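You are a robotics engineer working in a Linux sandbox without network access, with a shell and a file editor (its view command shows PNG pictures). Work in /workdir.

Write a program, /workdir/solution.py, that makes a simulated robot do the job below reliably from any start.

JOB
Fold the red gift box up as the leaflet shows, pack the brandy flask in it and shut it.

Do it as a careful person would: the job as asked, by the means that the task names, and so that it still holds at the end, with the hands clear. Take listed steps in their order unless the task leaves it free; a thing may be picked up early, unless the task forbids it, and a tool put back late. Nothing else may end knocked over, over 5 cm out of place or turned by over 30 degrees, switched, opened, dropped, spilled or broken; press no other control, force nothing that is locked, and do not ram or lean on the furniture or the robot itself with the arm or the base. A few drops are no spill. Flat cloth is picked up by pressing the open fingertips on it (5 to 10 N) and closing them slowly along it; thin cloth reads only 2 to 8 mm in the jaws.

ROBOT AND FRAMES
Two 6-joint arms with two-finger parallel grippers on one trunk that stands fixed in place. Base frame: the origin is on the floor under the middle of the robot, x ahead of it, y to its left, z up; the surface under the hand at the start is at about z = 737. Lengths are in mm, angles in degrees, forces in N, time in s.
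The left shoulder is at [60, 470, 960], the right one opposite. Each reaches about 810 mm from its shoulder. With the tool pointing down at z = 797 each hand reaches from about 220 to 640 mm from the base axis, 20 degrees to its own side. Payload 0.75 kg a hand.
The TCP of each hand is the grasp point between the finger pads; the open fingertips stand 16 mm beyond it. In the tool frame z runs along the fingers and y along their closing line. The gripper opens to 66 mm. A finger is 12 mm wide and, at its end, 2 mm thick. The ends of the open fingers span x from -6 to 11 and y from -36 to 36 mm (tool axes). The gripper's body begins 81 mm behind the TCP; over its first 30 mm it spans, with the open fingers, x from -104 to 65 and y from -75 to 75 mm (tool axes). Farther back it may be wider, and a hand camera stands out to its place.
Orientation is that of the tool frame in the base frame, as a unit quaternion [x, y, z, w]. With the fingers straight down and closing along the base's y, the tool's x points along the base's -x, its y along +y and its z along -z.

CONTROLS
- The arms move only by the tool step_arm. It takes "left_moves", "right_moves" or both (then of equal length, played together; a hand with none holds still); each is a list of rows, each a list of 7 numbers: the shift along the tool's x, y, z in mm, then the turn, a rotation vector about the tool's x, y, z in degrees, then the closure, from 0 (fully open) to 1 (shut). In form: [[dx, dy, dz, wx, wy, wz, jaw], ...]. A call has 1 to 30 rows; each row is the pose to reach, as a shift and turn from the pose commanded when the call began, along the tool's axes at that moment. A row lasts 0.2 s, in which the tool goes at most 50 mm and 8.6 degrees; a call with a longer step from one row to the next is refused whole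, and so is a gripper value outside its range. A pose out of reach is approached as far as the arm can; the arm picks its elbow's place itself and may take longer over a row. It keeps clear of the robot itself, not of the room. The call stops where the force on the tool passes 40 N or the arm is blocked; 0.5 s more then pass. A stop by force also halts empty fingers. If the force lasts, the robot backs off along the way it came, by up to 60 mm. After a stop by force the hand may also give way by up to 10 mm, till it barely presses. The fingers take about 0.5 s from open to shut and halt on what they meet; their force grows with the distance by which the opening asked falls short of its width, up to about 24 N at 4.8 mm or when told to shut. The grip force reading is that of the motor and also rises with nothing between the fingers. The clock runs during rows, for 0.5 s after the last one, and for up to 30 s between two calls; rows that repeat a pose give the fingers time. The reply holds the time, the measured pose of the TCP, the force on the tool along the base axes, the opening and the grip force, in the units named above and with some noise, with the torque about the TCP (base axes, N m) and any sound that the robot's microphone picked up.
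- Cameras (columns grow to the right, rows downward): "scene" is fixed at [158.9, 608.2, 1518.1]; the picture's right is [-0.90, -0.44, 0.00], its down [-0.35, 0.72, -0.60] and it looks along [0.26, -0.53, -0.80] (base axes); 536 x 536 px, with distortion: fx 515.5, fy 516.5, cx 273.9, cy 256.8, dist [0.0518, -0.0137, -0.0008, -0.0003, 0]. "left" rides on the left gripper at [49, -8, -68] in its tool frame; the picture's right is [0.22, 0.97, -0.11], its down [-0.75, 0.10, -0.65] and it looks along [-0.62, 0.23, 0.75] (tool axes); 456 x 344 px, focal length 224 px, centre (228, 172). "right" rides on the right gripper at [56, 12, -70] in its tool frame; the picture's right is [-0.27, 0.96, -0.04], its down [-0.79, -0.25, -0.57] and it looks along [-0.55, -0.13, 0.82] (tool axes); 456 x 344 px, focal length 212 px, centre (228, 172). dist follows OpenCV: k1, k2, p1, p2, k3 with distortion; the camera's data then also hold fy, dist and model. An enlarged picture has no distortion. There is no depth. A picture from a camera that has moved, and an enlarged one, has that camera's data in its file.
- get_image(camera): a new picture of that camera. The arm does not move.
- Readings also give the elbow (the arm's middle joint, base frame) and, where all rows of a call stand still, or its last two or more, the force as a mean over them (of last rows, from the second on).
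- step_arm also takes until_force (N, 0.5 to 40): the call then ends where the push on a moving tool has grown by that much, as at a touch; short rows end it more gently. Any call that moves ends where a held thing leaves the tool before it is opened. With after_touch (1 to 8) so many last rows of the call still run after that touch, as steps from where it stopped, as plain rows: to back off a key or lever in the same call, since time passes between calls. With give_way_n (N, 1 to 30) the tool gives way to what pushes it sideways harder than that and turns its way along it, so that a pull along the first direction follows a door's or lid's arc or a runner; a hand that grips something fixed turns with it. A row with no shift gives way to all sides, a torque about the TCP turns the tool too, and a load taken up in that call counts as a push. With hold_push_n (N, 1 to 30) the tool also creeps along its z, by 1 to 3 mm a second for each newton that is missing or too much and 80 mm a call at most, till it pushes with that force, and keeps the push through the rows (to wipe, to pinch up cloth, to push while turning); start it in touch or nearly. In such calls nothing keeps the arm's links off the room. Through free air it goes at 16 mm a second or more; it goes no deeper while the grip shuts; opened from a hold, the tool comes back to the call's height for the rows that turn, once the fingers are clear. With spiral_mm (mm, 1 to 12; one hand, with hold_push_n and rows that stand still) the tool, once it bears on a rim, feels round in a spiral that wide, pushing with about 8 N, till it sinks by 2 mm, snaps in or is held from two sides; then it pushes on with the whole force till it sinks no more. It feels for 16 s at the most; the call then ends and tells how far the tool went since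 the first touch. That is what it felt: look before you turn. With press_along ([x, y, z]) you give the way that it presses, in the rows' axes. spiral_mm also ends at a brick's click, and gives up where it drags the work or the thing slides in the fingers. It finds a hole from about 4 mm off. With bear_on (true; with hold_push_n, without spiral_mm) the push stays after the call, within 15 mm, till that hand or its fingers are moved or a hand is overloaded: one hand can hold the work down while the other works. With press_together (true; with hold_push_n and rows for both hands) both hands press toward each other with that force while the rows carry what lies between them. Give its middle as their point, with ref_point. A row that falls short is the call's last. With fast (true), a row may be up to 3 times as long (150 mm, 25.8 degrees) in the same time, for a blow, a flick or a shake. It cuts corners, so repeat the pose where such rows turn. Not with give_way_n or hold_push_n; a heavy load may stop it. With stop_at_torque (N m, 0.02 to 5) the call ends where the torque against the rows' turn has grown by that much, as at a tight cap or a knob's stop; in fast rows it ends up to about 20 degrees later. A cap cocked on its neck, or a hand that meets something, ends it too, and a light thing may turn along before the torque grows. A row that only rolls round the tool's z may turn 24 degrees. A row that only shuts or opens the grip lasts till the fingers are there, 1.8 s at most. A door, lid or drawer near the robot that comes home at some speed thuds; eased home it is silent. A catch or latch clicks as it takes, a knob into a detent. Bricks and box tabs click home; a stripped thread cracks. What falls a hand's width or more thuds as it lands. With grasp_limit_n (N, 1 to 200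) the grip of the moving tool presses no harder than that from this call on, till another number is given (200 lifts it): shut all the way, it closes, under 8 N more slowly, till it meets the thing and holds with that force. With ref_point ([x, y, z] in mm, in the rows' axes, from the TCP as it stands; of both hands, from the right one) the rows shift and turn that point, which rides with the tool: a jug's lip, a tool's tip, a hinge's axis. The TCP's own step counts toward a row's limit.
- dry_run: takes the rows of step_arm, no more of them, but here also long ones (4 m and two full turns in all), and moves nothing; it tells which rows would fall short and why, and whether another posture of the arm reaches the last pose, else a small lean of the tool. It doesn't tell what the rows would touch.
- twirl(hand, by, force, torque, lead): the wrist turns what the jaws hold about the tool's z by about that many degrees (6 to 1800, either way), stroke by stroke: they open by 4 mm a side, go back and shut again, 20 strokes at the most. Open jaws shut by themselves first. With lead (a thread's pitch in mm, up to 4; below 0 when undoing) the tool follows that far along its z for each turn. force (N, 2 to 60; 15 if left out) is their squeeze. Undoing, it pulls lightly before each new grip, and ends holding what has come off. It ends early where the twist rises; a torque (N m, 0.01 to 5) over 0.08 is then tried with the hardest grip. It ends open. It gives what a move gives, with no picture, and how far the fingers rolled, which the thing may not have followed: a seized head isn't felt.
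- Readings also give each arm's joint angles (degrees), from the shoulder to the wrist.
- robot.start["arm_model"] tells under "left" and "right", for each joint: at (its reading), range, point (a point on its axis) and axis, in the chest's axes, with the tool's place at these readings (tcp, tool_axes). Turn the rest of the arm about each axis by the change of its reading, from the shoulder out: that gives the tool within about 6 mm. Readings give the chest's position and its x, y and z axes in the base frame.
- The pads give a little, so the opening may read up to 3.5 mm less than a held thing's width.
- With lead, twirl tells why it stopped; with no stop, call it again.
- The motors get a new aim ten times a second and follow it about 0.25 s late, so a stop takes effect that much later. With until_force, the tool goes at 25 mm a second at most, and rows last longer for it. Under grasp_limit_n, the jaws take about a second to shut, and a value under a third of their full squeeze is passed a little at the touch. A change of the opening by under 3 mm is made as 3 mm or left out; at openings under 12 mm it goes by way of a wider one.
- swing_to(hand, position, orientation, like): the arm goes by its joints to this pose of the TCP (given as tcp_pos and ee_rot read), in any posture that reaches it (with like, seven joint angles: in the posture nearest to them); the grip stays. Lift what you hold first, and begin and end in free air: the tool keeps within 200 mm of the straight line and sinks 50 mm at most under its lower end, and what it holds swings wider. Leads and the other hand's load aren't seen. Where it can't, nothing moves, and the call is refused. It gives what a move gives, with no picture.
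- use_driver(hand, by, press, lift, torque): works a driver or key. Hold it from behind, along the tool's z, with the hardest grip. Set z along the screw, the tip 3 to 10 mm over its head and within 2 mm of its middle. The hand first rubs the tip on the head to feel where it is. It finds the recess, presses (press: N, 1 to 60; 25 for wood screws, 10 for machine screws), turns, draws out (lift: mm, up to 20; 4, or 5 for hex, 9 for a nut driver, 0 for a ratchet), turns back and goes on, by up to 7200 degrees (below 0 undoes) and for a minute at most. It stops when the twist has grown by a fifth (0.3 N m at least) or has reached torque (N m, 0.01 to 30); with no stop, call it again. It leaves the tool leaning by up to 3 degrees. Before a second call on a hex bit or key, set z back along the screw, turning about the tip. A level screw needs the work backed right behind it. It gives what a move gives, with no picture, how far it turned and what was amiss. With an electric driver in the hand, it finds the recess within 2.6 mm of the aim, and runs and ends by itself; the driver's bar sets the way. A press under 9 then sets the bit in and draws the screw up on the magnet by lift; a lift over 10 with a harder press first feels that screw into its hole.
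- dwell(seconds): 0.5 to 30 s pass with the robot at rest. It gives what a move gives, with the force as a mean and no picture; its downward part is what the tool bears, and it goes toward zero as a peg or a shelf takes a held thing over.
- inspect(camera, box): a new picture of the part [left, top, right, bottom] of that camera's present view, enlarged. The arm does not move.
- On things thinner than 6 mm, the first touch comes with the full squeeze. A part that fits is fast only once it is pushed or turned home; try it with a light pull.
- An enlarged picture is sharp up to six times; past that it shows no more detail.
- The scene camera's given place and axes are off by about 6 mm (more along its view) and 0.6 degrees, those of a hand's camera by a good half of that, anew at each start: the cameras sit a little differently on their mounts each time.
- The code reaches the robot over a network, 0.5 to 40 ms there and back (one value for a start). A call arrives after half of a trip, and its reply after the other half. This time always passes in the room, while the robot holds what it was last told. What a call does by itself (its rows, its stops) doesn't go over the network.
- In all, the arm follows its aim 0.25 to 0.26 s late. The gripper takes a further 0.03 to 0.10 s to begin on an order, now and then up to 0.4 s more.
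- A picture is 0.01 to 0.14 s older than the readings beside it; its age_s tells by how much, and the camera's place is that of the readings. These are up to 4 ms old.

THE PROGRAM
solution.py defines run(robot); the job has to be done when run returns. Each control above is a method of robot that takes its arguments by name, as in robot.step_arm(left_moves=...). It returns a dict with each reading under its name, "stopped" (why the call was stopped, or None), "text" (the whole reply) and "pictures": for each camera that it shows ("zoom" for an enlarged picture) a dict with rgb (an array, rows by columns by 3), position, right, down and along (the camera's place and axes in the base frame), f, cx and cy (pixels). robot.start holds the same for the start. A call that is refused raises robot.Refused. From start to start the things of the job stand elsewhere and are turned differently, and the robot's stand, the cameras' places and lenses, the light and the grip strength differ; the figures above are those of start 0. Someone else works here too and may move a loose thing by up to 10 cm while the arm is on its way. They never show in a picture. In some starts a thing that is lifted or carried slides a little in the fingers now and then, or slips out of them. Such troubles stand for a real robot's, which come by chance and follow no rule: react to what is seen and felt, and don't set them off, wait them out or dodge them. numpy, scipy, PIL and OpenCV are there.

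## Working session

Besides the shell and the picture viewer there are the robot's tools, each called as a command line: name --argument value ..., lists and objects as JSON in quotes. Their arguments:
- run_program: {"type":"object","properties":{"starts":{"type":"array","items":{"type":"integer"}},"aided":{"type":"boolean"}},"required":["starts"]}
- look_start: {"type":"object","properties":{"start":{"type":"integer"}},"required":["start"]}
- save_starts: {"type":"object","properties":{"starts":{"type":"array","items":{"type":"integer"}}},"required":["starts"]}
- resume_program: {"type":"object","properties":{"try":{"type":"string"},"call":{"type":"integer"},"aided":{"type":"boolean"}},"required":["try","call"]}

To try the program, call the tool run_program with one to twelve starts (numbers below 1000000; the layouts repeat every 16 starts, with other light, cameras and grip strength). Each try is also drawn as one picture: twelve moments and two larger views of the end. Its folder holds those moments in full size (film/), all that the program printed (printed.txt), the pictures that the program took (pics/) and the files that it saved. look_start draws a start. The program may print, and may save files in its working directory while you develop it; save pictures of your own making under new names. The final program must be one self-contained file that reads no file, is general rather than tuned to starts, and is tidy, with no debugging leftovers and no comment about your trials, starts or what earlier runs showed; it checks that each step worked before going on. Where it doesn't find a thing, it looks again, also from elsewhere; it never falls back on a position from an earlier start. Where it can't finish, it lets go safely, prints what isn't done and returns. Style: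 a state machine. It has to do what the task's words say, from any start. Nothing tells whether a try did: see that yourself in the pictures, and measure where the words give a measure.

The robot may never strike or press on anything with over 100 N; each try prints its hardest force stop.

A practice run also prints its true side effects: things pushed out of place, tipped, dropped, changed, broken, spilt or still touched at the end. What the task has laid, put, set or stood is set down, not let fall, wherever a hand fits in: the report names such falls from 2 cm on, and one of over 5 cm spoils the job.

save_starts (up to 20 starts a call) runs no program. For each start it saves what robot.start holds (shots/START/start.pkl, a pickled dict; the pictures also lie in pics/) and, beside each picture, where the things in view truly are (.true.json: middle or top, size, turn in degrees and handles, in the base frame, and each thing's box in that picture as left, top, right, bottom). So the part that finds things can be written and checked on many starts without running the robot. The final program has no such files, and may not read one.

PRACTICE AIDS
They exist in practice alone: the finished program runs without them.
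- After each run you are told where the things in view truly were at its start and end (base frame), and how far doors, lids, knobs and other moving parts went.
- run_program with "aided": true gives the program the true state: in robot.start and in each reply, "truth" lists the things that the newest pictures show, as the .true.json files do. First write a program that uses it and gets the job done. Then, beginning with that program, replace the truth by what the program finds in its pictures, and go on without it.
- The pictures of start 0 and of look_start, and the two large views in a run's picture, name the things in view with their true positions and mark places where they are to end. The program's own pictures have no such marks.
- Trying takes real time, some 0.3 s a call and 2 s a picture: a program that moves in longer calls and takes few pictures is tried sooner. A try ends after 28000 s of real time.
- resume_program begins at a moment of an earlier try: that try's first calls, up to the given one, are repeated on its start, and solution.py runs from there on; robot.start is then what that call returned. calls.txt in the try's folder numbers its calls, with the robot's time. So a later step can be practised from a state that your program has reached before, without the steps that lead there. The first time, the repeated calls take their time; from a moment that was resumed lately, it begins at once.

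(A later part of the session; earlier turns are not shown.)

```bash
cd /workdir && cat src/f_fold.py
```

```text
# ---------------------------------------------------------------- folding

GRIP_X = 25.          # where along the side flaps the hands take the blank
STEEP = 18.           # the tilt at which a fingertip meets a flat flap's edge at its very bottom
SET_TIME = 6.         # how long a crease is held so that it keeps its fold


def lower_finger(axes, gap):
    """From the lower fingertip to the point between the fingertips."""
    return axes[:, 1] * np.sign(axes[2, 1]) * gap / 2


def raised(way, height):
    return way._replace(tip=way.tip + UP * height)


def backed(way, distance):
    return way._replace(tip=way.tip - way.axes[:, 2] * distance)


def between(first, second, like):
    """The point, axes and gap that put the two fingertips at these places, with axes near the given ones."""
    across = (second - first) / norm(second - first) * np.sign((second - first) @ like[:, 1])
    flat = np.cross(across, like[:, 2])
    flat /= norm(flat)
    return (first + second) / 2, np.column_stack([flat, across, np.cross(flat, across)]), min(norm(second - first), OPEN)


def from_side(tilt):
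    """The tool pointing in from its own side, with one finger over the other."""
    return tool(-90, tilt, 90)


class Folder(Looker):
    """The hands' work on the card, told for the left hand and mirrored for the right one."""

    def go(self, hand, ways, step=10):
        self.rig.go(hand, [self.box.way(hand, *way) for way in ways], step)

    def go_both(self, ways, step=10):
        self.rig.move(step, **{hand: [self.box.way(hand, *way) for way in ways] for hand in HANDS})

    def ready(self, hand, axes, gap, point=(0, 230, 130)):
        self.rig.travel(**{hand: self.box.way(hand, point, axes, gap)})

    def withdraw(self, hand, *shifts, gap=None):
        """Stop pushing, then back away by each shift in turn."""
        aim = self.rig.aim(hand)
        tips = self.rig.now(hand).tip + np.cumsum([(0, 0, 0), *shifts], 0) @ self.box.side_axes(hand).T
        self.rig.go(hand, [Way(tip, aim.axes, aim.gap if gap is None else gap) for tip in tips], 15)

    def lower_tip(self, hand):
        now = self.rig.now(hand)
        return self.box.local(hand, now.tip - lower_finger(now.axes, now.gap))

    def pinch(self, hand, *gaps):
        self.rig.grip(hand, *gaps, 0, 0)
        if not .7 < self.rig.gap(hand) < 9:
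            raise Trouble(f'the card is not flat between the fingers of the {hand} hand')

    def press_down(self, hand, spot):
        """Pin the flat blank with both fingertips, braced against the other hand."""
        self.rig.travel(**{hand: backed(raised(spot, 50), 70)})
        self.rig.go(hand, [raised(spot, 11)], 15)
        self.rig.go(hand, [spot._replace(push=self.box.side_axes(hand) @ push) for push in ((0, 0, 0), (0, 0, -15), (0, -4, -15))], 4)

    def spatula(self, reach, height, tilt=55, inward=0., upward=0.):
        """The open hand with its lower fingertip `reach` beyond the crease of the flat inner wall."""
        l, _, h = self.box.halves
        axes = from_side(tilt)
        return [GRIP_X, l + h + 4 + reach, height] + lower_finger(axes, OPEN), axes, OPEN, (0, -inward, upward)

    def flap_grip(self, angle, gap=0., lift=0.):
        """The hand on the inner wall of a side flap that is bent up by the angle."""
        l, _, h = self.box.halves
        axes = from_side(90 - angle)
        point = [GRIP_X, l + (h + 4) * cos(angle / 5) + 16 * cos(angle),
                 CARD / 2 + (h + 4) * sin(angle / 5) + 16 * sin(angle) + lift]
        return point + lower_finger(axes, max(gap - CARD, 0)), axes, gap

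    def rolled_grip(self, roll, height):
        l, _, h = self.box.halves
        return (GRIP_X, l + h + 20, height), ry(roll) @ from_side(90), 0

    def scoop(self, hand):
        """Bend a flat side flap up by its edge until it keeps enough of a set for the lower finger to slide under it."""
        l, _, edge = self.box.halves

        def arc(angle, along, across=0., radius=edge):
            return self.spatula(radius * cos(angle), 2 + radius * sin(angle), 50,
                                along * cos(angle) + across * sin(angle), across * cos(angle) - along * sin(angle))

        touch = [self.spatula(edge + beyond, 2, tilt, inward, -down) for beyond, tilt, inward, down in (
            (6, STEEP, 0, 0), (6, STEEP, 0, 2), (1, STEEP, 2, 2), (0, STEEP, 3, 5), *((-t / 50, t, 6, 5) for t in np.linspace(STEEP, 50, 13)))]
        for bend in (34, 42, 50, 50, None):
            self.go(hand, [self.spatula(edge + 10, 10, STEEP)], 12)
            self.go(hand, touch, 3)
            if self.lower_tip(hand)[1] < l + 2 * edge - 2:
                return
            if bend:
                self.go(hand, [arc(a, 7, min(2, a / 8)) for a in np.linspace(0, bend, 9)] + [arc(bend, 7, 2)] * 8, 4)
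                self.go(hand, [arc(bend, 0), arc(bend, 0, 0, edge + 10)], 6)
        raise Trouble(f'the {hand} hand did not get under the side flap')

    def pinch_flap(self, hand):
        edge = self.box.size[2]
        point, axes, gap, _ = self.spatula(edge + 10, 100)
        self.ready(hand, axes, gap, point)
        self.scoop(hand)
        self.go(hand, [self.spatula(edge - 12, 4.5), self.spatula(18, 7, 52), self.flap_grip(42, OPEN)], 4)
        self.go(hand, [self.flap_grip(42, gap) for gap in (50, 35, 20, 8, 0)])
        self.pinch(hand)

    def flap_release(self):
        edge = self.box.size[2]
        return ([self.flap_grip(42, gap) for gap in (12, 25, 40, 55, OPEN)]
                + [self.spatula(25, 5, 48), self.spatula(edge + 15, 5, 48), self.spatula(edge + 25, 80, 48)])

    def slide_blank(self, hand, places):
        self.rig.go(hand, [place.way(hand, *self.flap_grip(42, lift=6)) for place in places], 12)
        self.box = places[-1]
        self.go(hand, [self.flap_grip(42)] + self.flap_release())

    def roll_blank(self):
        """With a side flap in each hand, roll the blank so that the table folds its long walls."""
        def roll(*stages):
            self.go_both([self.rolled_grip(*stage) for stage in stages], 12)

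        self.go_both([self.flap_grip(42 * (1 - t), lift=100 * t) for t in np.linspace(.1, 1, 10)], 12)
        roll((0, 100), (-20, 100), (-45, 100), (-60, 88), (-70, 82), (-80, 76))
        self.rig.wait(SET_TIME)
        roll((-75, 110), (-45, 110), (0, 100), (30, 118), (60, 118), (90, 118), (120, 118), (150, 100), (180, 92))
        self.rig.wait(SET_TIME + 2)

    def lay_blank(self, place):
        """Roll the blank back from wherever it is, lay it at the place and let it go."""
        axes = self.rig.now('left').axes @ from_side(90).T
        roll = wrap(atan2(axes[0, 2], axes[0, 0]) - 50) + 50
        stages = [stage for stage in ((150, 100), (120, 118), (60, 118)) if stage[0] < roll] + [(0, 100)]
        self.go_both([self.rolled_grip(*stage) for stage in stages], 12)
        self.box = place
        self.go_both([self.flap_grip(42 * (1 - t), lift=100 * t) for t in np.linspace(1, 0, 11)], 12)
        self.go_both(self.flap_release())

    def wall_grip(self, angle, height, press=0.):
        """The hand shut on the front wall, which stands at the angle."""
        l, w, _ = self.box.halves
        lean = ry(angle - 90)
        return [-w, l - 54, 0] + lean @ [0, 0, height], lean @ tool(-90, 30, 180), 0, (0, 0, -press)

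    def take_front_wall(self, hand, place):
        """Pinch the front wall, set it upright and draw the box by it to the place."""
        h, angle = self.box.size[2], np.clip(self.box.angles['front'], 40, 90)
        point, axes, _, _ = self.wall_grip(max(angle, 85), 4 + (h - 32) * sin(angle))
        point = point + [-.35 * h * cos(angle), 0, 0]
        self.ready(hand, axes, OPEN, point + [0, 130, 130])
        self.go(hand, [(point + [0, 30, 75], axes, OPEN), (point + [-10, 0, 35], axes, OPEN), (point, axes, OPEN)], 15)
        self.rig.grip(hand, 55, 45, 35, 25, 15, 0, 0)
        upright = self.wall_grip(90, self.lower_tip(hand)[2] + 3)
        self.go(hand, [upright], 5)
        self.pinch(hand)
        self.box = place.folded({'front': 90})
        self.go(hand, [upright], 6)

    def leave_front_wall(self, hand, gap):
        self.withdraw(hand)
        self.rig.grip(hand, 12, 20, gap, gap)
        self.withdraw(hand, (0, gap / 2, 50), (-25, 100, 70))

    def wipe_ear(self, hand, end):
        """Fold the front (end -1) or back (end 1) ear far in, so that it springs back to a right angle."""
        l, w, _ = self.box.halves
        axes = tool(-97 if end < 0 else -73, 50, 90)

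        def at(angle, push=0., away=(0, 0, 0)):
            point = np.add([w - 32 * sin(angle) + 7 * cos(angle), l - 3.1 + 32 * cos(angle) + 3 * sin(angle), 16], away)
            return point * [end, 1, 1], axes, 0, (-end * push * cos(angle), -push * sin(angle), 0)

        overhang = 6 + 36 * cos(self.box.angles['front' if end < 0 else 'back'])
        self.ready(hand, axes, 0)
        self.go(hand, [at(-22, 0, (overhang, 50, 40)), at(-22, 0, (overhang, 0, 0))], 15)
        self.go(hand, [at(a, 1.2) for a in np.linspace(-10, 145 if end < 0 else 160, 17)], 6)
        self.rig.wait(SET_TIME)
        self.go(hand, [at(a) for a in range(150, 59, -15)] + [at(60, 0, (0, 70, 70))], 8)

    def on_lid(self, lid, point):
        """A point given as (behind the lid, Y, from the lid's hinge), with the lid at that angle."""
        _, w, h = self.box.halves
        return [w, 0, h + CARD / 2] + ry(-lid) @ point

    def on_tuck(self, lid, tuck, point):
        return self.on_lid(lid, [0, 0, self.box.size[1] - 2.7] + ry(-tuck) @ point)

    def tuck_grip(self, lid, tuck, gap=0., push=0., out=0.):
        axes = ry(-lid - tuck) @ tool(-90, 65, 0)
        point = self.on_tuck(lid, tuck, [0, self.box.halves[0] - 34, 22])
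        return point - out * axes[:, 2], axes, gap, ry(-lid) @ [push, 0, 0]

    def fold_tuck(self, hand):
        """Take the tuck by its corner, bend the lid back out of the flask's way and roll the tuck over."""
        start = self.box.angles['lid'], self.box.angles['tuck']
        point, axes, gap, _ = self.tuck_grip(*start, 45, out=100)
        self.ready(hand, axes, gap, point)
        self.go(hand, [self.tuck_grip(*start, gap)])
        self.pinch(hand, 30, 15)
        self.go(hand, [self.tuck_grip(*angles, push=3.5) for angles in np.linspace(start, (-60, 72), 7)[1:]]
                + [self.tuck_grip(-60, a, push=4) for a in (90, 107, 124)], 6)
        self.rig.wait(SET_TIME)
        self.go(hand, [self.tuck_grip(-60, 100, push=2), self.tuck_grip(-50, 80, push=1), self.tuck_grip(-35, 72)], 6)
        self.rig.grip(hand, 12, 16, 16)
        self.go(hand, [self.tuck_grip(-35, 72, 16, out=100)])

    def twist_wing(self, hand):
        """Pinch a wing and turn it round its crease, which puts no load on the lid's hinge."""
        l, lid = self.box.halves[0], self.box.angles['lid']

        def at(angle, gap=0., out=0.):
            axes = ry(-lid) @ rz(angle) @ tool(-90, 56, 180)
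            return self.on_lid(lid, [0, l - 10.8, 52] + rz(angle) @ [0, 19, 0]) - out * axes[:, 2], axes, gap

        start = self.box.angles[hand + ' wing']
        point, axes, gap = at(0, 40, 100)
        self.ready(hand, axes, gap, point)
        self.go(hand, [at(start, 40, 60), at(start, 40)])
        self.pinch(hand, 30, 15)
        self.go(hand, [at(a) for a in np.linspace(start, 104, 14)])
        self.rig.wait(SET_TIME)
        self.go(hand, [at(a) for a in (90, 75, 58)])
        self.rig.grip(hand, 12, 16, 16)
        self.go(hand, [at(58, 16, 60), at(30, 16, 60), at(0, 16, 60)])

    def wing_guides(self, lid, out=0., inward=0.):
        """Both hands on the wings.  The left hand's spare finger is behind the lid, the right one's on the tuck."""
        l, w, h = self.box.halves
        behind, above = ry(-lid) @ tool(-120, 70, 0), ry(-lid) @ tool(-90, 56, 90) @ ry(.3 * lid)
        fork = self.on_lid(lid, [-9, l - 20 + out, 1.4 * w - lid / 8])
        prong = self.on_lid(lid, [7 - .6 * h, l - 31, 2 * w - 21 + lid / 20]) - 1.3 * out * above[:, 2]
        return {'left': self.box.way('left', fork, behind, 28, ry(-lid) @ [0, -inward, 0]),
                'right': self.box.way('right', prong, above, 50, ry(-lid) @ [0, -inward, -inward])}

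    def tip_lid(self, step, *stages):
        self.rig.move(step, **{hand: [self.wing_guides(*stage)[hand] for stage in stages] for hand in HANDS})
        self.rig.settle(*HANDS)

    def guide_wings(self):
        """Press both wings in and tip the lid forward until they are between the side walls; the box may slide meanwhile."""
        start = min(self.box.angles['lid'], 20)
        self.rig.travel(**self.wing_guides(start, 85))
        self.tip_lid(10, (start, 35))
        self.glance()
        self.tip_lid(3, (start, 20), (start + 2, 10, .8), (start + 6, 0, 1.6))
        for lid in (-5, 20, 38, 54):
            if lid > start + 10:
                self.glance({'lid': max(lid - 22, start), 'left wing': 100, 'right wing': 100})
                self.tip_lid(3, *((a, 0, 1.6) for a in np.linspace(max(lid - 22, start), lid, 4)[1:]))
        self.glance({'lid': 54})

    def set_lid(self):
        """With one fingertip on the left wall, bend the lid on until it stays far enough forward to keep the wings in."""
        l, w, h = self.box.halves

        def planted(lid):
            lower = np.r_[self.on_lid(62, [-21, l - 8, 1.4 * w - 7])[:2], h + 6]
            upper = self.on_lid(lid, [3, l - 25, 1.4 * w - 7])
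            return self.box.way('left', *between(lower, upper, ry(-60) @ tool(-120, 70, 0)), (0, 0, -7))

        self.rig.move(3, left=[planted(64), planted(70), planted(77)],
                      right=[self.wing_guides(56, out)['right'] for out in (10, 24, 45)])
        self.withdraw('right', (0, 40, 30))
        self.rig.settle('left')
        self.rig.wait(SET_TIME)
        self.withdraw('left', (10, 8, 20), (5, 70, 50))

    def back_up(self, hand):
        """Stand the closed fingers behind the middle of the back wall, so that the box cannot slide away."""
        l, w, _ = self.box.halves
        axes = tool(-115, 49, 90)
        spot = np.array([w + 1, 30, 2])
        self.ready(hand, axes, 0, spot + [28, l + 50, 70])
        self.go(hand, [(spot + [18, 10, 14], axes, 0)], 15)
        self.rig.settle(hand)
        self.go(hand, [(spot + [8, 0, 5], axes, 0), (spot + [0, 0, 3], axes, 0), (spot, axes, 0, (0, 0, -9))], 3)

    def lid_fork(self, front, rear, push=(0, 0, 0), y=40, lean=32):
        """The hand over the lid, given by its two fingertips."""
        across = rear - front
        axes = ry(-atan2(across[2], across[0])) @ tool(-90, lean, 180)
        return (front + rear) / 2 + [0, y, 0] - 6 * axes[:, 0], axes, norm(across), push

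    def insert_tuck(self, hand):
        """Slide the fork over the fold between lid and tuck, and carry it down until the tuck is behind the front wall."""
        length, radius = self.box.size[1] - 2.7, self.box.size[2] - 19

        def astride(lid, along=0., down=0., out=0., depth=radius):
            tips = (self.on_tuck(lid, 116, [1.5, 0, depth]), self.on_lid(lid, [2.5, 0, length - radius]))
            return self.lid_fork(*(tips + ry(-lid) @ [out / 10, 0, out]), ry(-lid) @ [-down, 0, -along], -25)

        start = self.box.angles['lid']
        self.go(hand, [astride(start, out=60)], 15)
        self.rig.settle(hand)
        self.go(hand, [astride(start, out=24), astride(start, 3, out=16), astride(start, 4.5)], 3)
        for lid in (58, 64, 70, 76):
            self.rig.settle(hand)
            self.go(hand, [astride(lid - 5, 4, 2.2), astride(lid, 4, 2.2)], 5)
        self.go(hand, [astride(76, 0, 2.2), astride(78, 0, 2.2, depth=6)], 2)

    def press_lid(self, hand):
        def pressing(lid, push, above=0.):
            rear = self.on_lid(lid, [2.5 + above, 0, self.box.size[1] - self.box.size[2] + 16.3])
            return self.lid_fork(rear + [-50, 0, 4], rear, (0, 0, -push), -25)

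        if self.lower_tip(hand)[2] > 120:
            self.go(hand, [pressing(80, 0, 45)])
        self.go(hand, [pressing(80, 3)], 3)
        self.go(hand, [pressing(90, 5), pressing(90, 9)], 3)
        self.rig.wait(SET_TIME)
        self.withdraw(hand, (-5, 10, 40), (0, 120, 60))

    def fork(self, inner, outer, push=(0, 0)):
        """The hand over a side wall, leaning away from the lid, given by its fingertips as (beyond the wall, height)."""
        l, w, _ = self.box.halves
        inner, outer = np.array(inner, float), np.array(outer, float)
        across, middle = outer - inner, (outer + inner) / 2
        tilt = atan2(-across[1], across[0])
        axes = ry(-29 + .62 * tilt) @ tool(-90, tilt, 90)
        return (45 - w - tilt / 6, l + middle[0], middle[1]), axes, norm(across), (0, *push)

    def spade(self, y, z, push=(0, 0), gap=OPEN, tilt=55):
        """The hand at a side flap, given by its lower fingertip as (beyond the wall, height)."""
        axes = tool(-90 + min(10, z / 3), tilt, 90)
        return [-18, self.box.halves[0] + y, z] + lower_finger(axes, gap), axes, gap, (0, *push)

    def under_side(self, angle, radius, tilt=55):
        return self.spade(radius * cos(angle) + 2 * sin(angle), 2 + radius * sin(angle),
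                          (-2.7 * sin(angle), 2.7 * cos(angle)), OPEN, tilt)

    def kink_side(self, hand):
        """Stand the side flap up, then fold it like a knee so that the crease at the wall's top keeps a deep set."""
        h, at = self.box.size[2], self.spade

        def edge(y, z, push):
            return at(y * h - 17, z * h - 2, push, 40)

        point, axes, gap, _ = at(2 * h + 20, 90)
        self.ready(hand, axes, gap, point)
        self.go(hand, [at(2 * h + 16, 14)], 15)
        self.go(hand, [at(2 * h + 10, 3), at(2 * h, 3), at(2 * h - 12, 7, (0, 2)), at(38, 7, (0, 2))]
                + [self.under_side(a, 32) for a in (15, 30, 45, 60)], 5)
        self.go(hand, [at(18, h + 5, (-2, 0)), at(0, h + 28, (-2, 0)), at(-30, h + 22, (-2, -1)), at(-h, h + 14, (-1, -2)),
                       edge(-1.04, 1.3, (-1, -2)), edge(-.45, 1.38, (0, -2.5)), edge(0, 1.33, (.5, -3)),
                       edge(.33, 1, (1, -4)), edge(.27, .78, (1.5, -5))], 5)
        self.rig.wait(SET_TIME)
        self.go(hand, [edge(.2, 1.3, (0, 0)), at(0, 2 * h), at(h + 16, 2 * h)], 8)

    def raise_side(self, hand):
        """Come down with the kinked flap between the jaws and lift it, so that its end passes high over the ears."""
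        h = self.box.size[2]
        point, axes, gap, _ = self.spade(h + 16, 2 * h, tilt=45)
        self.ready(hand, axes, gap, point)
        self.go(hand, [self.spade(h + 12, 24, tilt=42)], 8)
        self.go(hand, [self.spade(h + 8, 8, tilt=42), self.spade(h - 10, 8, tilt=42)]
                + [self.under_side(a, h - 14, min(55, 40 + a / 4)) for a in (15, 30, 45, 60, 75)]
                + [self.spade(3, h - 10, (-2.5, 0)), self.fork((-49, h + 30), (3, h - 10), (-2.5, 0))], 4)

    def straddle_side(self, hand):
        """Come down over a side wall that stands but is not latched."""
        h = self.box.size[2]
        point, axes, gap, _ = self.fork((-35, h + 16), (11, h - 10))
        self.ready(hand, axes, gap, np.add(point, (-10, 50, 80)))
        self.go(hand, [(point, axes, gap)])

    def roll_side(self, hand):
        """Roll the inner wall over the ears, the outer finger keeping the outer wall upright."""
        h = self.box.size[2]
        self.go(hand, [self.fork((-35, h + 12), (3, h - 10), (-2, 0))], 5)
        self.go(hand, [self.fork((-33, h + 2), (5, h - 14), (0, -2)), self.fork((-33, h - 15), (5, h - 25), (1, -3)),
                       self.fork((-30, h - 31), (5, h - 33), (1, -3))], 5)

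    def latch_side(self, hand):
        """Knead the double wall until its tab drops into the slot."""
        h = self.box.size[2]

        def clamp(sway=0., press=0.):
            return self.fork((sway - 3.01, h - 33), (sway - 3, h - 33), (0, -press))

        self.rig.grip(hand, 30, 24, 18, *[12] * 10, 0, 0, 0)
        self.go(hand, [clamp(0, 3)], 3)
        for _ in range(4):
            self.rig.grip(hand, 12, 12, 16, 16, 20, 20, 26, 26, 0, 0, 0, 0)
            self.go(hand, [clamp(sway, 20) for sway in (8, -8, 8, -8, 0)] + [clamp()], 5)
            if 'click' in self.rig.heard:
                break
        self.rig.grip(hand, 12, 12, 16, 16, 20, 20, 30, 30)
        self.withdraw(hand, (-15, 0, 50), (-10, 30, 30))

    def press_home(self, hand):
        l, _, h = self.box.halves
        axes = ry(-8) @ tool(-90, 3, 0)
        self.ready(hand, axes, 40, (-20, l + 70, h + 90))
        self.go(hand, [((-8, l - 6, h + 15), axes, 40)], 15)
        self.rig.settle(hand)
        self.go(hand, [((-8, l - 6, h + 5), axes, 40), ((-8, l - 6, h + 5), axes, 40, (0, 0, -21))], 4)
        self.withdraw(hand, (0, 0, 25), (-10, 70, 60))
```

```bash
cd /workdir && cat src/e_look.py src/c_motion.py
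```

```text
# ---------------------------------------------------------------- looking

WHOLE_TABLE = np.array([425, 25, TABLE_Z]) + BLOCK_GRID * [275, 425, 0]
RESTING = {'left': np.array([25., -15, 105, 0, 90, 0]), 'right': np.array([15., -15, 105, 0, 90, 0])}
# heading, tilt, roll and distance of the camera's line of sight
TABLE_STATIONS = ((0, 15, 0, 400), (-90, 15, 0, 400))
BLANK_STATIONS = ((-90, 5, -40, 330), (-100, 30, 0, 240), (-80, 50, 0, 340), (-110, 50, 50, 320), (-60, 35, 60, 300),
                  (-90, 5, 90, 220), (-90, 30, 90, 380), (-90, 55, 100, 350), (-100, 50, 180, 320), (-70, 25, 160, 260))
BOX_STATIONS = (((-78, 42, 0, 380), (-60, 42, 0, 400), (-60, 55, 30, 480), (-78, 25, 0, 400)),
                ((-60, 42, 0, 420), (-78, 42, 0, 420), (-60, 55, 30, 480), (-78, 25, 0, 400)),
                ((-95, 50, 0, 400), (-60, 55, 30, 480), (-78, 25, 0, 400)))


class Looker:
    """Keeps what is believed about the things on the table up to date."""

    def __init__(self, robot):
        self.rig = Rig(robot)
        self.eyes = {camera: Eye(camera, robot.start, self.rig.arms.get(camera)) for camera in (*HANDS, 'scene')}
        self.first_views = [self.view(camera, robot.start['pictures'][camera]) for camera in self.eyes]
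        self.box = self.flask = self.leaflet = self.table = None
        self.loose = [crease for crease in CREASES if not crease.endswith('top')]

    def view(self, camera, picture):
        """A picture just taken, without the parts that the arms hide."""
        view = self.eyes[camera].view(picture, self.rig.joints(camera) if camera in HANDS else None)
        for hand in HANDS:
            view.hide(self.rig.bulk(hand)[-10 if hand == camera else 0:])
        return view

    def picture(self, camera, points=None):
        """A new view; given some points, it is enlarged on them."""
        box = None if points is None else self.eyes[camera].frame(self.rig.joints(camera) if camera in HANDS else None, points)
        if box is None:
            return self.view(camera, self.rig.call('get_image', camera=camera)['pictures'][camera])
        return self.view(camera, self.rig.call('inspect', camera=camera, box=box)['pictures']['zoom'])

    def viewpoint(self, hand, target, heading, tilt, roll, distance):
        """A pose from which the hand's camera sees the target past the fingers, kept over the near part of the table."""
        side = SIDE[hand]
        spot = target * [1, side, 1] - distance * tool(heading, tilt, 0)[:, 2]
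        spot = np.clip(spot, [260, -20, TABLE_Z + 200], [380, 420, TABLE_Z + 400]) * [1, side, 1]
        eye = self.eyes[hand]
        axes = tool(side * heading, tilt, side * roll)
        axes = Rotation.align_vectors([target - spot], [axes @ eye.sight])[0].as_matrix() @ axes
        return Way(spot + axes @ (TCP_TO_TIP - eye.mount[0]), axes, OPEN)

    def rest(self, *hands):
        self.rig.travel(**{hand: Way(*self.rig.arms[hand].pose(RESTING[hand]), OPEN) for hand in hands})

    def tour(self, hand):
        """Pictures of the blank and the table from many postures of one arm."""
        middle = self.box.origin + rz(self.box.yaw) @ [40, 0, 0]
        own_side = np.array([380., 230. * SIDE[hand], TABLE_Z])
        views = []
        for target, stations in ((own_side, TABLE_STATIONS), (middle, BLANK_STATIONS)):
            for station in stations:
                way = self.viewpoint(hand, target, *station)
                if self.rig.arms[hand].ease(way) > 0:
                    self.rig.travel(**{hand: way})
                    self.rig.wait(.5)
                    views.append(self.picture(hand))
        self.rest(hand)
        return views

    def survey(self):
        """Find everything on the table, and the robot's own errors with it."""
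        for hand in HANDS:
            self.rig.swing(hand, RESTING[hand])
        views = [self.picture('scene', WHOLE_TABLE)]
        self.box = find_blank(views + self.first_views) or find_blank(self.look_round())
        if self.box is None:
            raise Trouble('the flat box was not found')
        views += self.tour('left') + self.tour('right')
        self.box, misses = calibrate(views, self.eyes, self.box)
        for hand in HANDS:
            if sum(view.eye is self.eyes[hand] and np.sum(np.abs(miss) < 1) > 40 for view, miss in misses.items()) < 5:
                raise Trouble(f'the pictures of the {hand} hand do not agree')
        z = self.box.origin[2]
        self.flask, self.leaflet, self.table = find_flask(views, z), find_leaflet(views, z), find_table(views, self.box)

    def look_round(self):
        """Pictures of the whole table from both hands."""
        views = []
        for hand in HANDS:
            for x, y in ((300, 250), (550, 250), (550, 0), (300, 0)):
                self.face(hand, np.array([x, y * SIDE[hand], TABLE_Z]), (-60, 30, 0, 400), (-90, 30, 0, 400))
                views.append(self.picture(hand))
            self.rest(hand)
        return views

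    def face(self, hand, target, *stations):
        """Turn the hand's camera on the target from the first station that is within easy reach."""
        ways = [self.viewpoint(hand, target, *station) for station in stations]
        self.rig.travel(**{hand: max(ways, key=lambda way: min(self.rig.arms[hand].ease(way), 5))})
        self.rig.wait(.5)

    def measure(self, views, expected):
        """The box as the views show it, or None if it does not fit them."""
        for unsure in (expected, self.loose):
            box = measure_box(views, self.box.folded(expected), self.loose, unsure)
            seen, missed = agreement(views, box)
            if seen > 40 + 4 * missed:
                return box
        return None

    def glance(self, expected=(), cameras=(*HANDS, 'scene')):
        """Measure the box with the arms where they are; the creases named should now stand at about those angles."""
        points = self.box.folded(expected).rim().points
        box = self.measure([self.picture(camera, points) for camera in cameras], dict(expected))
        self.box = box or self.box.folded(expected)
        return box is not None

    def look(self, hand, expected=()):
        """Turn a free hand's camera on the box and measure it; if it does not fit, search for it from other sides."""
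        for stations in BOX_STATIONS:
            self.face(hand, self.box.origin + self.box.side_axes(hand) @ [20, 20, self.box.angles['back'] / 2], *stations)
            if self.glance(expected, (hand, 'scene')):
                return
            self.box = search_box([self.picture(hand), self.picture('scene', WHOLE_TABLE)], self.box)
            expected = {crease: self.box.angles[crease] for crease in (*self.loose, *dict(expected))}
        raise Trouble('the box was not recognised')

    def glance_at_flask(self, hand):
        """Measure the flask's place finely from where the hand is; it is None if it is not about there."""
        self.rig.wait(.5)
        self.flask = find_flask([self.picture(hand)], self.box.origin[2], self.flask)

    def look_at_flask(self, hand):
        """Find the flask again from above, however it may have been turned."""
        self.face(hand, self.flask.origin, (-90, 5, 0, 300), (-60, 15, 0, 300), (-90, 30, 0, 340))
        views, z = [self.picture(hand)], self.box.origin[2]
        rough = find_flask(views, z)
        self.flask = rough and find_flask(views, z, rough)

# ---------------------------------------------------------------- moving

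def blend(start, goal, t):
    """The waypoint a share t of the way from one to another."""
    return Way(start.tip + (goal.tip - start.tip) * t, start.axes @ turn(turn_between(start.axes, goal.axes) * t),
               start.gap + (goal.gap - start.gap) * t, start.push + (goal.push - start.push) * t)


class Arm:
    """One arm: the errors of its joint readings and the state of its soft servos."""

    def __init__(self, hand):
        self.hand = hand
        self.offsets = np.zeros(6)
        self.shift = np.zeros(3)
        self.target = None
        self.commanded = None
        self.heading = np.zeros(6)
        self.trim = np.zeros(6)
        self.push = np.zeros(3)
        self.gap = OPEN
        self.loaded = False
        self.adrift = False

    def pose(self, q):
        """Where the fingertips truly are at these joint readings."""
        tcp, axes = forward(self.hand, q + self.offsets)
        return tcp + axes @ TCP_TO_TIP + self.shift, axes

    def solve(self, tip, axes):
        q = inverse(self.hand, tip - axes @ TCP_TO_TIP - self.shift, axes)
        if q is None or (q - self.offsets < JOINT_MIN).any() or (q - self.offsets > JOINT_MAX).any():
            raise Trouble(f'the {self.hand} hand cannot reach {np.round(tip)}')
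        return q - self.offsets

    def ease(self, *ways):
        """How far a run of poses keeps from the arm's limits and the robot's frame; below zero it is to be avoided."""
        margins, joints = [], []
        for way in ways:
            q = inverse(self.hand, way.tip - way.axes @ TCP_TO_TIP - self.shift, way.axes)
            if q is None:
                return -100.
            stretch = norm(way.tip - way.axes[:, 2] * (WRIST_TO_TCP + TCP_TO_TIP[2]) - shoulder(self.hand))
            joints.append(q - self.offsets)
            margins += [*(joints[-1] - JOINT_MIN - 5), *(JOINT_MAX - joints[-1] - 3), (540 - stretch) / 3,
                        beam_distance(hand_points(*way[:3])) - 12]
        return min(margins) if np.abs(np.diff(joints, axis=0)).max(initial=0) < 150 else -100.

    def lead(self, previous, q, push):
        """The command that brings the joints to q and pushes, despite sag and friction."""
        self.heading = np.clip(self.heading + (q - previous) / .12, -1, 1)
        load = np.degrees(jacobian(self.hand, q + self.offsets).T @ push / 1000 / SERVO_STIFFNESS)
        return q - sag(self.hand, q) + SERVO_FRICTION * self.heading + self.trim + load


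class Rig:
    """Moves both arms along waypoints."""

    def __init__(self, robot):
        self.robot = robot
        self.reading = robot.start
        self.arms = {hand: Arm(hand) for hand in HANDS}
        self.heard = ''

    def call(self, name, **arguments):
        try:
            reply = getattr(self.robot, name)(**arguments)
        except self.robot.Refused as refusal:
            raise Trouble(f'{name} was refused: {refusal}') from refusal
        self.reading = {**self.reading, **reply}
        self.heard += reply.get('text', '')
        return reply

    def joints(self, hand):
        return read_joints(hand, self.reading)

    def gap(self, hand):
        return self.reading[hand + '_finger_gap']

    def now(self, hand):
        return Way(*self.arms[hand].pose(self.joints(hand)), self.gap(hand))

    def aim(self, hand):
        arm = self.arms[hand]
        return Way(*arm.pose(arm.target), arm.gap, arm.push)

    def bulk(self, hand):
        """Clouds of points whose hulls enclose the arm; the last ten are the fingers."""
        joints = chain(hand, self.joints(hand) + self.arms[hand].offsets)[2][1:4, None] + 30 * BLOCK_GRID
        return [np.vstack(joints[:2]), np.vstack(joints[1:]), *hand_points(*self.now(hand)[:3]).reshape(-1, len(BLOCK_GRID), 3)]

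    def wait(self, seconds):
        self.call('dwell', seconds=seconds)

    def swing(self, hand, q):
        """Go by the joints; afterwards the commanded pose is known exactly."""
        tcp, axes = forward(hand, q)
        self.call('swing_to', hand=hand, position=tcp.tolist(),
                  orientation=Rotation.from_matrix(axes).as_quat().tolist(),
                  like=np.insert(q * joint_signs(hand), 2, 0).tolist())
        arm = self.arms[hand]
        arm.commanded, arm.target, arm.push, arm.adrift = q, self.joints(hand), np.zeros(3), False

    def play(self, paths):
        """Run equally long lists of (joints, gap, push), one for each moving hand."""
        commands = {hand: [] for hand in paths}
        previous = {hand: self.joints(hand) for hand in paths}
        last = {hand: self.arms[hand].commanded for hand in paths}
        for steps in zip(*paths.values()):
            goals, parts = {}, 1
            for hand, (q, gap, push) in zip(paths, steps):
                goals[hand] = self.arms[hand].lead(previous[hand], q, push), gap
                previous[hand] = q
                a, b = forward(hand, last[hand]), forward(hand, goals[hand][0])
                parts = max(parts, 1 + int(max(norm(a[0] - b[0]) / 45, norm(turn_between(a[1], b[1])) / 7.8)))
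            for hand, (goal, gap) in goals.items():
                commands[hand] += [(q, gap) for q in np.linspace(last[hand], goal, parts + 1)[1:]]
                last[hand] = goal
        self.send(commands)
        for hand, path in paths.items():
            self.arms[hand].target, _, self.arms[hand].push = path[-1]

    def send(self, commands, **options):
        """Send lists of (joints, gap) in as many calls as it takes."""
        while any(commands.values()):
            done = self.step({hand: rows[:30] for hand, rows in commands.items()}, options)
            commands = {hand: rows[done:] for hand, rows in commands.items()}

    def step(self, commands, options):
        """Make one call and tell how many rows it got through."""
        moves = {}
        for hand, rows in commands.items():
            start, start_axes = forward(hand, self.arms[hand].commanded)
            moves[hand + '_moves'] = []
            for q, gap in rows:
                tcp, axes = forward(hand, q)
                row = np.r_[(tcp - start) @ start_axes, turn_between(start_axes, axes), np.clip(1 - gap / OPEN, 0, 1)]
                moves[hand + '_moves'].append(row.tolist())
        reply = self.call('step_arm', **moves, **options)
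        early = re.search(r'(?:stopped in|out of reach.*?) row (\d+)', f"{reply['stopped']} {reply['text']}")
        done = min(int(early[1]), len(rows)) if early else len(rows)
        for hand, rows in commands.items():
            self.arms[hand].commanded, self.arms[hand].gap = rows[done - 1]
        if reply['stopped']:
            self.recover(reply['stopped'], any(self.arms[hand].loaded for hand in commands))
        elif early:
            self.give_up('a pose was out of reach', commands)
        return done

    def give_up(self, reason, hands):
        for hand in hands:
            arm = self.arms[hand]
            arm.target, arm.push, arm.adrift = self.joints(hand), np.zeros(3), True
        raise Trouble(reason)

    def recover(self, stop, loaded):
        """A stop makes both arms' readings their commands; a flap sliding off the fingers is no reason for one."""
        wanted = {hand: arm.commanded for hand, arm in self.arms.items()}
        for hand, arm in self.arms.items():
            arm.commanded, arm.adrift = self.joints(hand), True
        if loaded or 'left the tool' not in stop:
            self.give_up(stop, HANDS)
        self.send({hand: [(q, arm.gap) for q in np.linspace(arm.commanded, wanted[hand], 5)[1:]]
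                   for hand, arm in self.arms.items()})

    def move(self, step, **ways):
        """Go straight from waypoint to waypoint, at most `step` mm a row; the hands keep in time."""
        paths = {hand: [] for hand in ways}
        here = {hand: self.aim(hand) for hand in ways}
        for goals in zip(*ways.values()):
            goals = dict(zip(ways, goals))
            turns = {hand: turn_between(here[hand].axes, goals[hand].axes) for hand in ways}
            rows = 1 + int(max(max(norm(goal.tip - here[hand].tip) / step, norm(turns[hand]) / 6,
                                   norm(goal.push - here[hand].push) / 2) for hand, goal in goals.items()) - 1e-6)
            for hand, goal in goals.items():
                for t in np.arange(1, rows + 1) / rows:
                    way = blend(here[hand], goal, t)
                    paths[hand].append((self.arms[hand].solve(way.tip, way.axes), way.gap, way.push))
            here = goals
        self.play(paths)

    def go(self, hand, ways, step=10):
        self.move(step, **{hand: ways})

    def grip(self, hand, *gaps, **options):
        """Work the fingers with the arm at rest."""
        self.send({hand: [(self.arms[hand].commanded, gap) for gap in gaps]}, **options)

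    def travel(self, **goals):
        """Go through free air, evenly in the joints."""
        for hand in goals:
            if self.arms[hand].adrift:
                self.swing(hand, self.arms[hand].commanded)
        ends = {hand: self.arms[hand].solve(goal.tip, goal.axes) for hand, goal in goals.items()}
        rows = 2 + int(max(np.max(np.abs(q - self.arms[hand].target) / [4, 4, 4, 7, 7, 7]) for hand, q in ends.items()))
        for hand in goals:
            self.arms[hand].trim = np.zeros(6)
        self.play({hand: [(q, goals[hand].gap, np.zeros(3)) for q in np.linspace(self.arms[hand].target, end, rows)[1:]]
                   for hand, end in ends.items()})

    def settle(self, *hands):
        """Take out what is left between the targets and the readings."""
        arms = {hand: self.arms[hand] for hand in hands}
        for attempt in range(3):
            if all(norm(self.now(hand).tip - self.aim(hand).tip) < 1.2 for hand in hands):
                break
            for hand, arm in arms.items():
                arm.trim = np.clip(arm.trim + .7 * (attempt > 0) * (arm.target - self.joints(hand)), -1.5, 1.5)
            self.play({hand: [(arm.target, arm.gap, arm.push)] for hand, arm in arms.items()})
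```

```bash
cd /workdir && cat t15.py mk.py dev.py lg.sh st.sh
```

```text
"""python t15.py RUN_startN...: refit stored looks from (truth + noise); prints the bad ones"""
from lib import *
rng=np.random.default_rng(0)
for d in sys.argv[1:]:
  G=[];P=[];T=0
  for i,(state,V,hands,prior,(ex,loose),t,fresh) in enumerate(looks(d)):
    hide(V,hands); P.append(t.origin[0]); t0=time.time()
    p=t.moved(*(np.r_[t.origin[:2],t.yaw]+rng.normal(0,[4,4,2]))).folded({k:t.angles[k]+rng.normal(0,10 if k in ex else 2) for k in loose})
    b=measure_box(V,p,loose,ex); g=np.concatenate([agreement([v],b) for v in V[-2:]]); G.append(g); e=np.r_[b.origin[:2]-t.origin[:2],b.yaw-t.yaw]; T=max(T,time.time()-t0)
    bad=[f"{ab(k)}:{b.angles[k]:.0f}/{v:.0f}" for k,v in t.angles.items() if abs(v-b.angles[k])>(9 if 'inner' in k or 'ear' in k else 5) and k in fresh]
    if bad or np.abs(e).max()>3.5 or g[::2].sum()<40+3*g[1::2].sum(): print(' ',i,g,e,*bad)
  print(d,np.mean(G,0),f'{T:.0f}s','x',*[f'{p:.0f}' for p in P[3::2]])
"""python mk.py -> final build;  python mk.py dev [truth] [stop=STATE] [RUN_startN:CALL]"""
import sys,glob,base64
s=''.join(open(f).read() for f in sorted(glob.glob('src/*.py'))); A=sys.argv[1:]
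if A:
    r=None; stop='-'; mt=3
    for a in A:
        if a.startswith('stop='): stop=a[5:]
        elif a.startswith('max='): mt=int(a[4:])
        elif ':' in a: d,n=a.split(':'); r=base64.b64encode(open(f'runs/{d}/mark_{n}.pkl','rb').read()).decode()
    s+=open('dev.py').read()+open('exp.py').read()+f'MAXT={mt}\nRESUME={r!r}\nSTOP={stop!r}\nUSE_TRUTH={"truth" in A}\n'
open('solution.py','w').write(s.rstrip()+'\n')


# ---- development hooks
import pickle, base64, traceback, sys, copy, zlib, io
np.set_printoptions(precision=0,suppress=True,linewidth=200)
LOG=open('log.txt','w'); FULL=open('full.txt','w')
def log(*a): print(*a,file=LOG,flush=True); print(*a,file=FULL,flush=True)
TRUTH={'front wall':'front','back wall':'back','lid':'lid','tuck flap':'tuck'}
for _h in HANDS: TRUTH.update({f'{_h} {a}':f'{_h} {b}' for a,b in (('front ear','front ear'),('back ear','back ear'),('lid wing','wing'),('outer wall','outer'),('wall top','top'),('inner wall','inner'))})
ab=lambda n:''.join(w[0] for w in n.split()) if ' ' in n else n
class _U(pickle.Unpickler):
    def persistent_load(s,n): return globals()[n]
class _P(pickle.Pickler):
    def persistent_id(s,o): return o.__name__ if isinstance(o,type) and o.__name__ in('Box','Arm','Eye','View','Place','Way','Grip','Rig') else None
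def dumps(o): f=io.BytesIO(); _P(f).dump(o); return zlib.compress(f.getvalue())
def loads(b): return _U(io.BytesIO(zlib.decompress(b))).load()
class Counting:
    def __init__(s,r,n=0): s.r=r; s.n=n; s.start=r.start; s.Refused=r.Refused; s.pics=0
    def __getattr__(s,k):
        def f(**a):
            s.n+=1; rep=getattr(s.r,k)(**a); s.pics+=k in('get_image','inspect')
            ex=[l[:170] for l in rep['text'].split('\n') if l and not l.startswith(('left_','right_','chest','time','left joints','right joints'))]
            if ex and k not in('get_image','inspect'): log('  TEXT',s.n,ex)
            return rep
        return f
class Dev(Job):
    shots=[]; looks=[]; gauge=None; known={}
    def hook(s):
        call=s.rig.call
        def logged(name,**a):
            r=call(name,**a); T,A=s.truth(); s.known={**s.known,**A,**{k:T[k] for k in('','brandy flask') if k in T}}
            if name in('step_arm','dwell') and a.get('seconds',9)>.5:
                f=sys._getframe(1)
                while isinstance(f.f_locals.get('self'),Rig) or f.f_code.co_name in('go','go_both','roll'): f=f.f_back
                if f.f_code.co_name not in('tour','rest','face'): print(s.rig.robot.n,f'{f.f_code.co_name}+{f.f_lineno-f.f_code.co_firstlineno}',s.status(),file=FULL,flush=True)
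            return r
        s.rig.call=logged
    def truth(s):
        T={t['name'].replace('red gift box','').strip():t for t in s.rig.reading.get('truth',[])}
        return T,{TRUTH[n]:t['now'] for n,t in T.items() if n in TRUTH}
    def true_place(s,t,yaw=90):
        o,c,d=s.gauge; return (*(o+rz(d)@(t['centre']-c))[:2],float(wrap(t['yaw']+yaw+d)))
    def status(s):
        T,A=s.truth(); b=T.get(''); old=s.__dict__.setdefault('shown',{}); new={n:a for n,a in A.items() if abs(a-old.get(n,0))>2.5}; old.update(new)
        d=f"{np.array(s.true_place(b))-[*s.box.origin[:2],s.box.yaw]} t{b['tilt']}" if b and s.gauge else ''
        return ' '.join([*(f"{ab(n)}={a:.0f}" for n,a in sorted(new.items())),' '.join(d.replace('.','').split()),
            *[h[0]+" "+",".join(f"{v:.0f}" for v in (s.rig.now(h).tip-s.rig.aim(h).tip)@s.box.side_axes(h))+f" g{s.rig.gap(h):.0f}" for h in HANDS if False],
            *[h[0]+" "+",".join(f"{v:.0f}" for v in s.box.local(h,s.rig.now(h).tip))+f" g{s.rig.gap(h):.0f} F{norm(np.array(s.rig.reading[h+'_ft_force'])):.0f}" for h in HANDS if s.box and s.box.local(h,s.rig.now(h).tip)[2]<215]])
    def survey(s):
        super().survey(); b=s.known.get('')
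        if b: s.gauge=(s.box.origin.copy(),np.array(b['centre']),s.box.yaw-b['yaw']-90)
        log('box',s.box.origin,round(s.box.yaw),s.box.size,'flask',s.flask and (s.flask.origin[:2],s.flask.yaw),'leaf',s.leaflet.origin[:2],s.leaflet.yaw,'edge',5*np.argmax(s.table[:,130]>0))
        s.first_views=[]
    def measure(s,views,ex):
        t=s.box.moved(*s.true_place(s.known[''])).folded(ex) if s.gauge and '' in s.known else None
        if t: t.angles.update({k:v for k,v in s.known.items() if k in TRUTH.values() and (k in s.truth()[1] or abs(v-t.angles.get(k,0))<25)})
        s.looks.append((s.state,s.rig.robot.pics,[(n,v.joints) for v in views for n,e in s.eyes.items() if e is v.eye],{h:(s.rig.joints(h),s.rig.gap(h)) for h in HANDS},s.box.folded(ex),(ex,list(s.loose)),copy.deepcopy(t),list(s.truth()[1])))
        open('looks.pkl','wb').write(dumps((s.eyes,s.looks)))
        b=super().measure(views,ex); g=b and agreement(views,b); n=len(s.looks)-1
        if b is None: log(f'   look{n} NO FIT')
        elif t:
            e=np.r_[b.origin[:2]-t.origin[:2],b.yaw-t.yaw]; bad=[f'{ab(k)}:{b.angles[k]:.0f}/{v:.0f}' for k,v in s.truth()[1].items() if k in s.loose and abs(v-b.angles[k])>(8 if 'inner' in k else 4)]
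            (log if bad or np.abs(e).max()>3 else partial(print,file=FULL))(f'   look{n} err',g,e,*bad)
        else: print(f'   look{n}',g,b.origin[:2],round(b.yaw),*[f'{ab(k)}={v:.0f}' for k,v in b.angles.items() if abs(v-s.box.angles[k])>3 or k in ex],file=FULL,flush=True)
        return t if USE_TRUTH else b
    def snap(s,tag):
        v=s.picture('scene',s.box.origin+[0,0,50]+BLOCK_GRID*[110,150,50]); im=cv2.resize(v.rgb[...,::-1],(320,320),interpolation=cv2.INTER_AREA); o=(255*(im/255)**.8).astype('uint8').copy()
        cv2.putText(o,tag,(4,16),0,.5,(255,0,0),2); s.shots.append(o)
        S=s.shots+[o*0]*(-len(s.shots)%5); cv2.imwrite('sheet.png',np.vstack([np.hstack(S[i:i+5]) for i in range(0,len(S),5)]))
    def mark(s):
        d={k:v for k,v in s.__dict__.items() if k!='rig'}
        open(f'mark_{s.rig.robot.n}.pkl','wb').write(dumps((s.rig.robot.n,d,s.rig.arms))); log(f'#{s.rig.robot.n}',s.state)
def run(robot):
    if RESUME: j=Dev.__new__(Dev); j.rig=Rig(Counting(robot)); j.rig.robot.n,d,j.rig.arms=loads(base64.b64decode(RESUME)); j.__dict__.update(d)
    else: j=Dev(Counting(robot)); j.state=next(iter(STATES))
    j.hook()
    try:
        for _ in range(40):
            j.mark()
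            if j.state in(None,STOP) or j.visits[j.state]>=MOST_VISITS or len(TROUBLES)>=MAXT: break
            state=j.state; j.advance()
            if j.box: j.snap(state)
    except Exception: log([l.strip().split(', in ')[-1] for l in traceback.format_exc().split(chr(10)) if ", in " in l][1:],traceback.format_exc().split(chr(10))[-2]); j.snap('error')
TROUBLES=[]
def _wrap(f):
    def g(j):
        try: return f(j)
        except Trouble as t:
            TROUBLES.append(t); log('  TROUBLE',j.rig.robot.n,[l.strip().split(', in ')[-1] for l in traceback.format_exc().split(chr(10)) if ", in " in l][1:5],str(t)[:110]); j.snap('trouble'); raise
    return g
for _k in STATES: STATES[_k]=_wrap(STATES[_k])
n=$(ls -d runs/* | tail -1 | cut -c6-8); for d in runs/${1:-$n}_start${2:-*}; do echo "== $d"; grep -v "left the tool\|N'\]$" $d/log.txt | sed 's/stops so far: [0-9]*, the hardest at//; s/(the readings are.*//; s/the force on the tool passed its limit//' | cut -c1-170 | awk '/^#/{printf "%s %s; ", $1, $NF; next} {print}'; echo; done
# bash st.sh RUN_startN FROM TO : rows of full.txt
awk -v a=$2 -v b=$3 '/^[0-9]/{n=$1} n>=a&&n<=b' runs/$1/full.txt | grep -v "^#\|look\|N.\]$" | sed 's/stopped in //; s/; the commanded.*//; s/the force on the tool passed its limit//' | cut -c1-${4:-125}
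```

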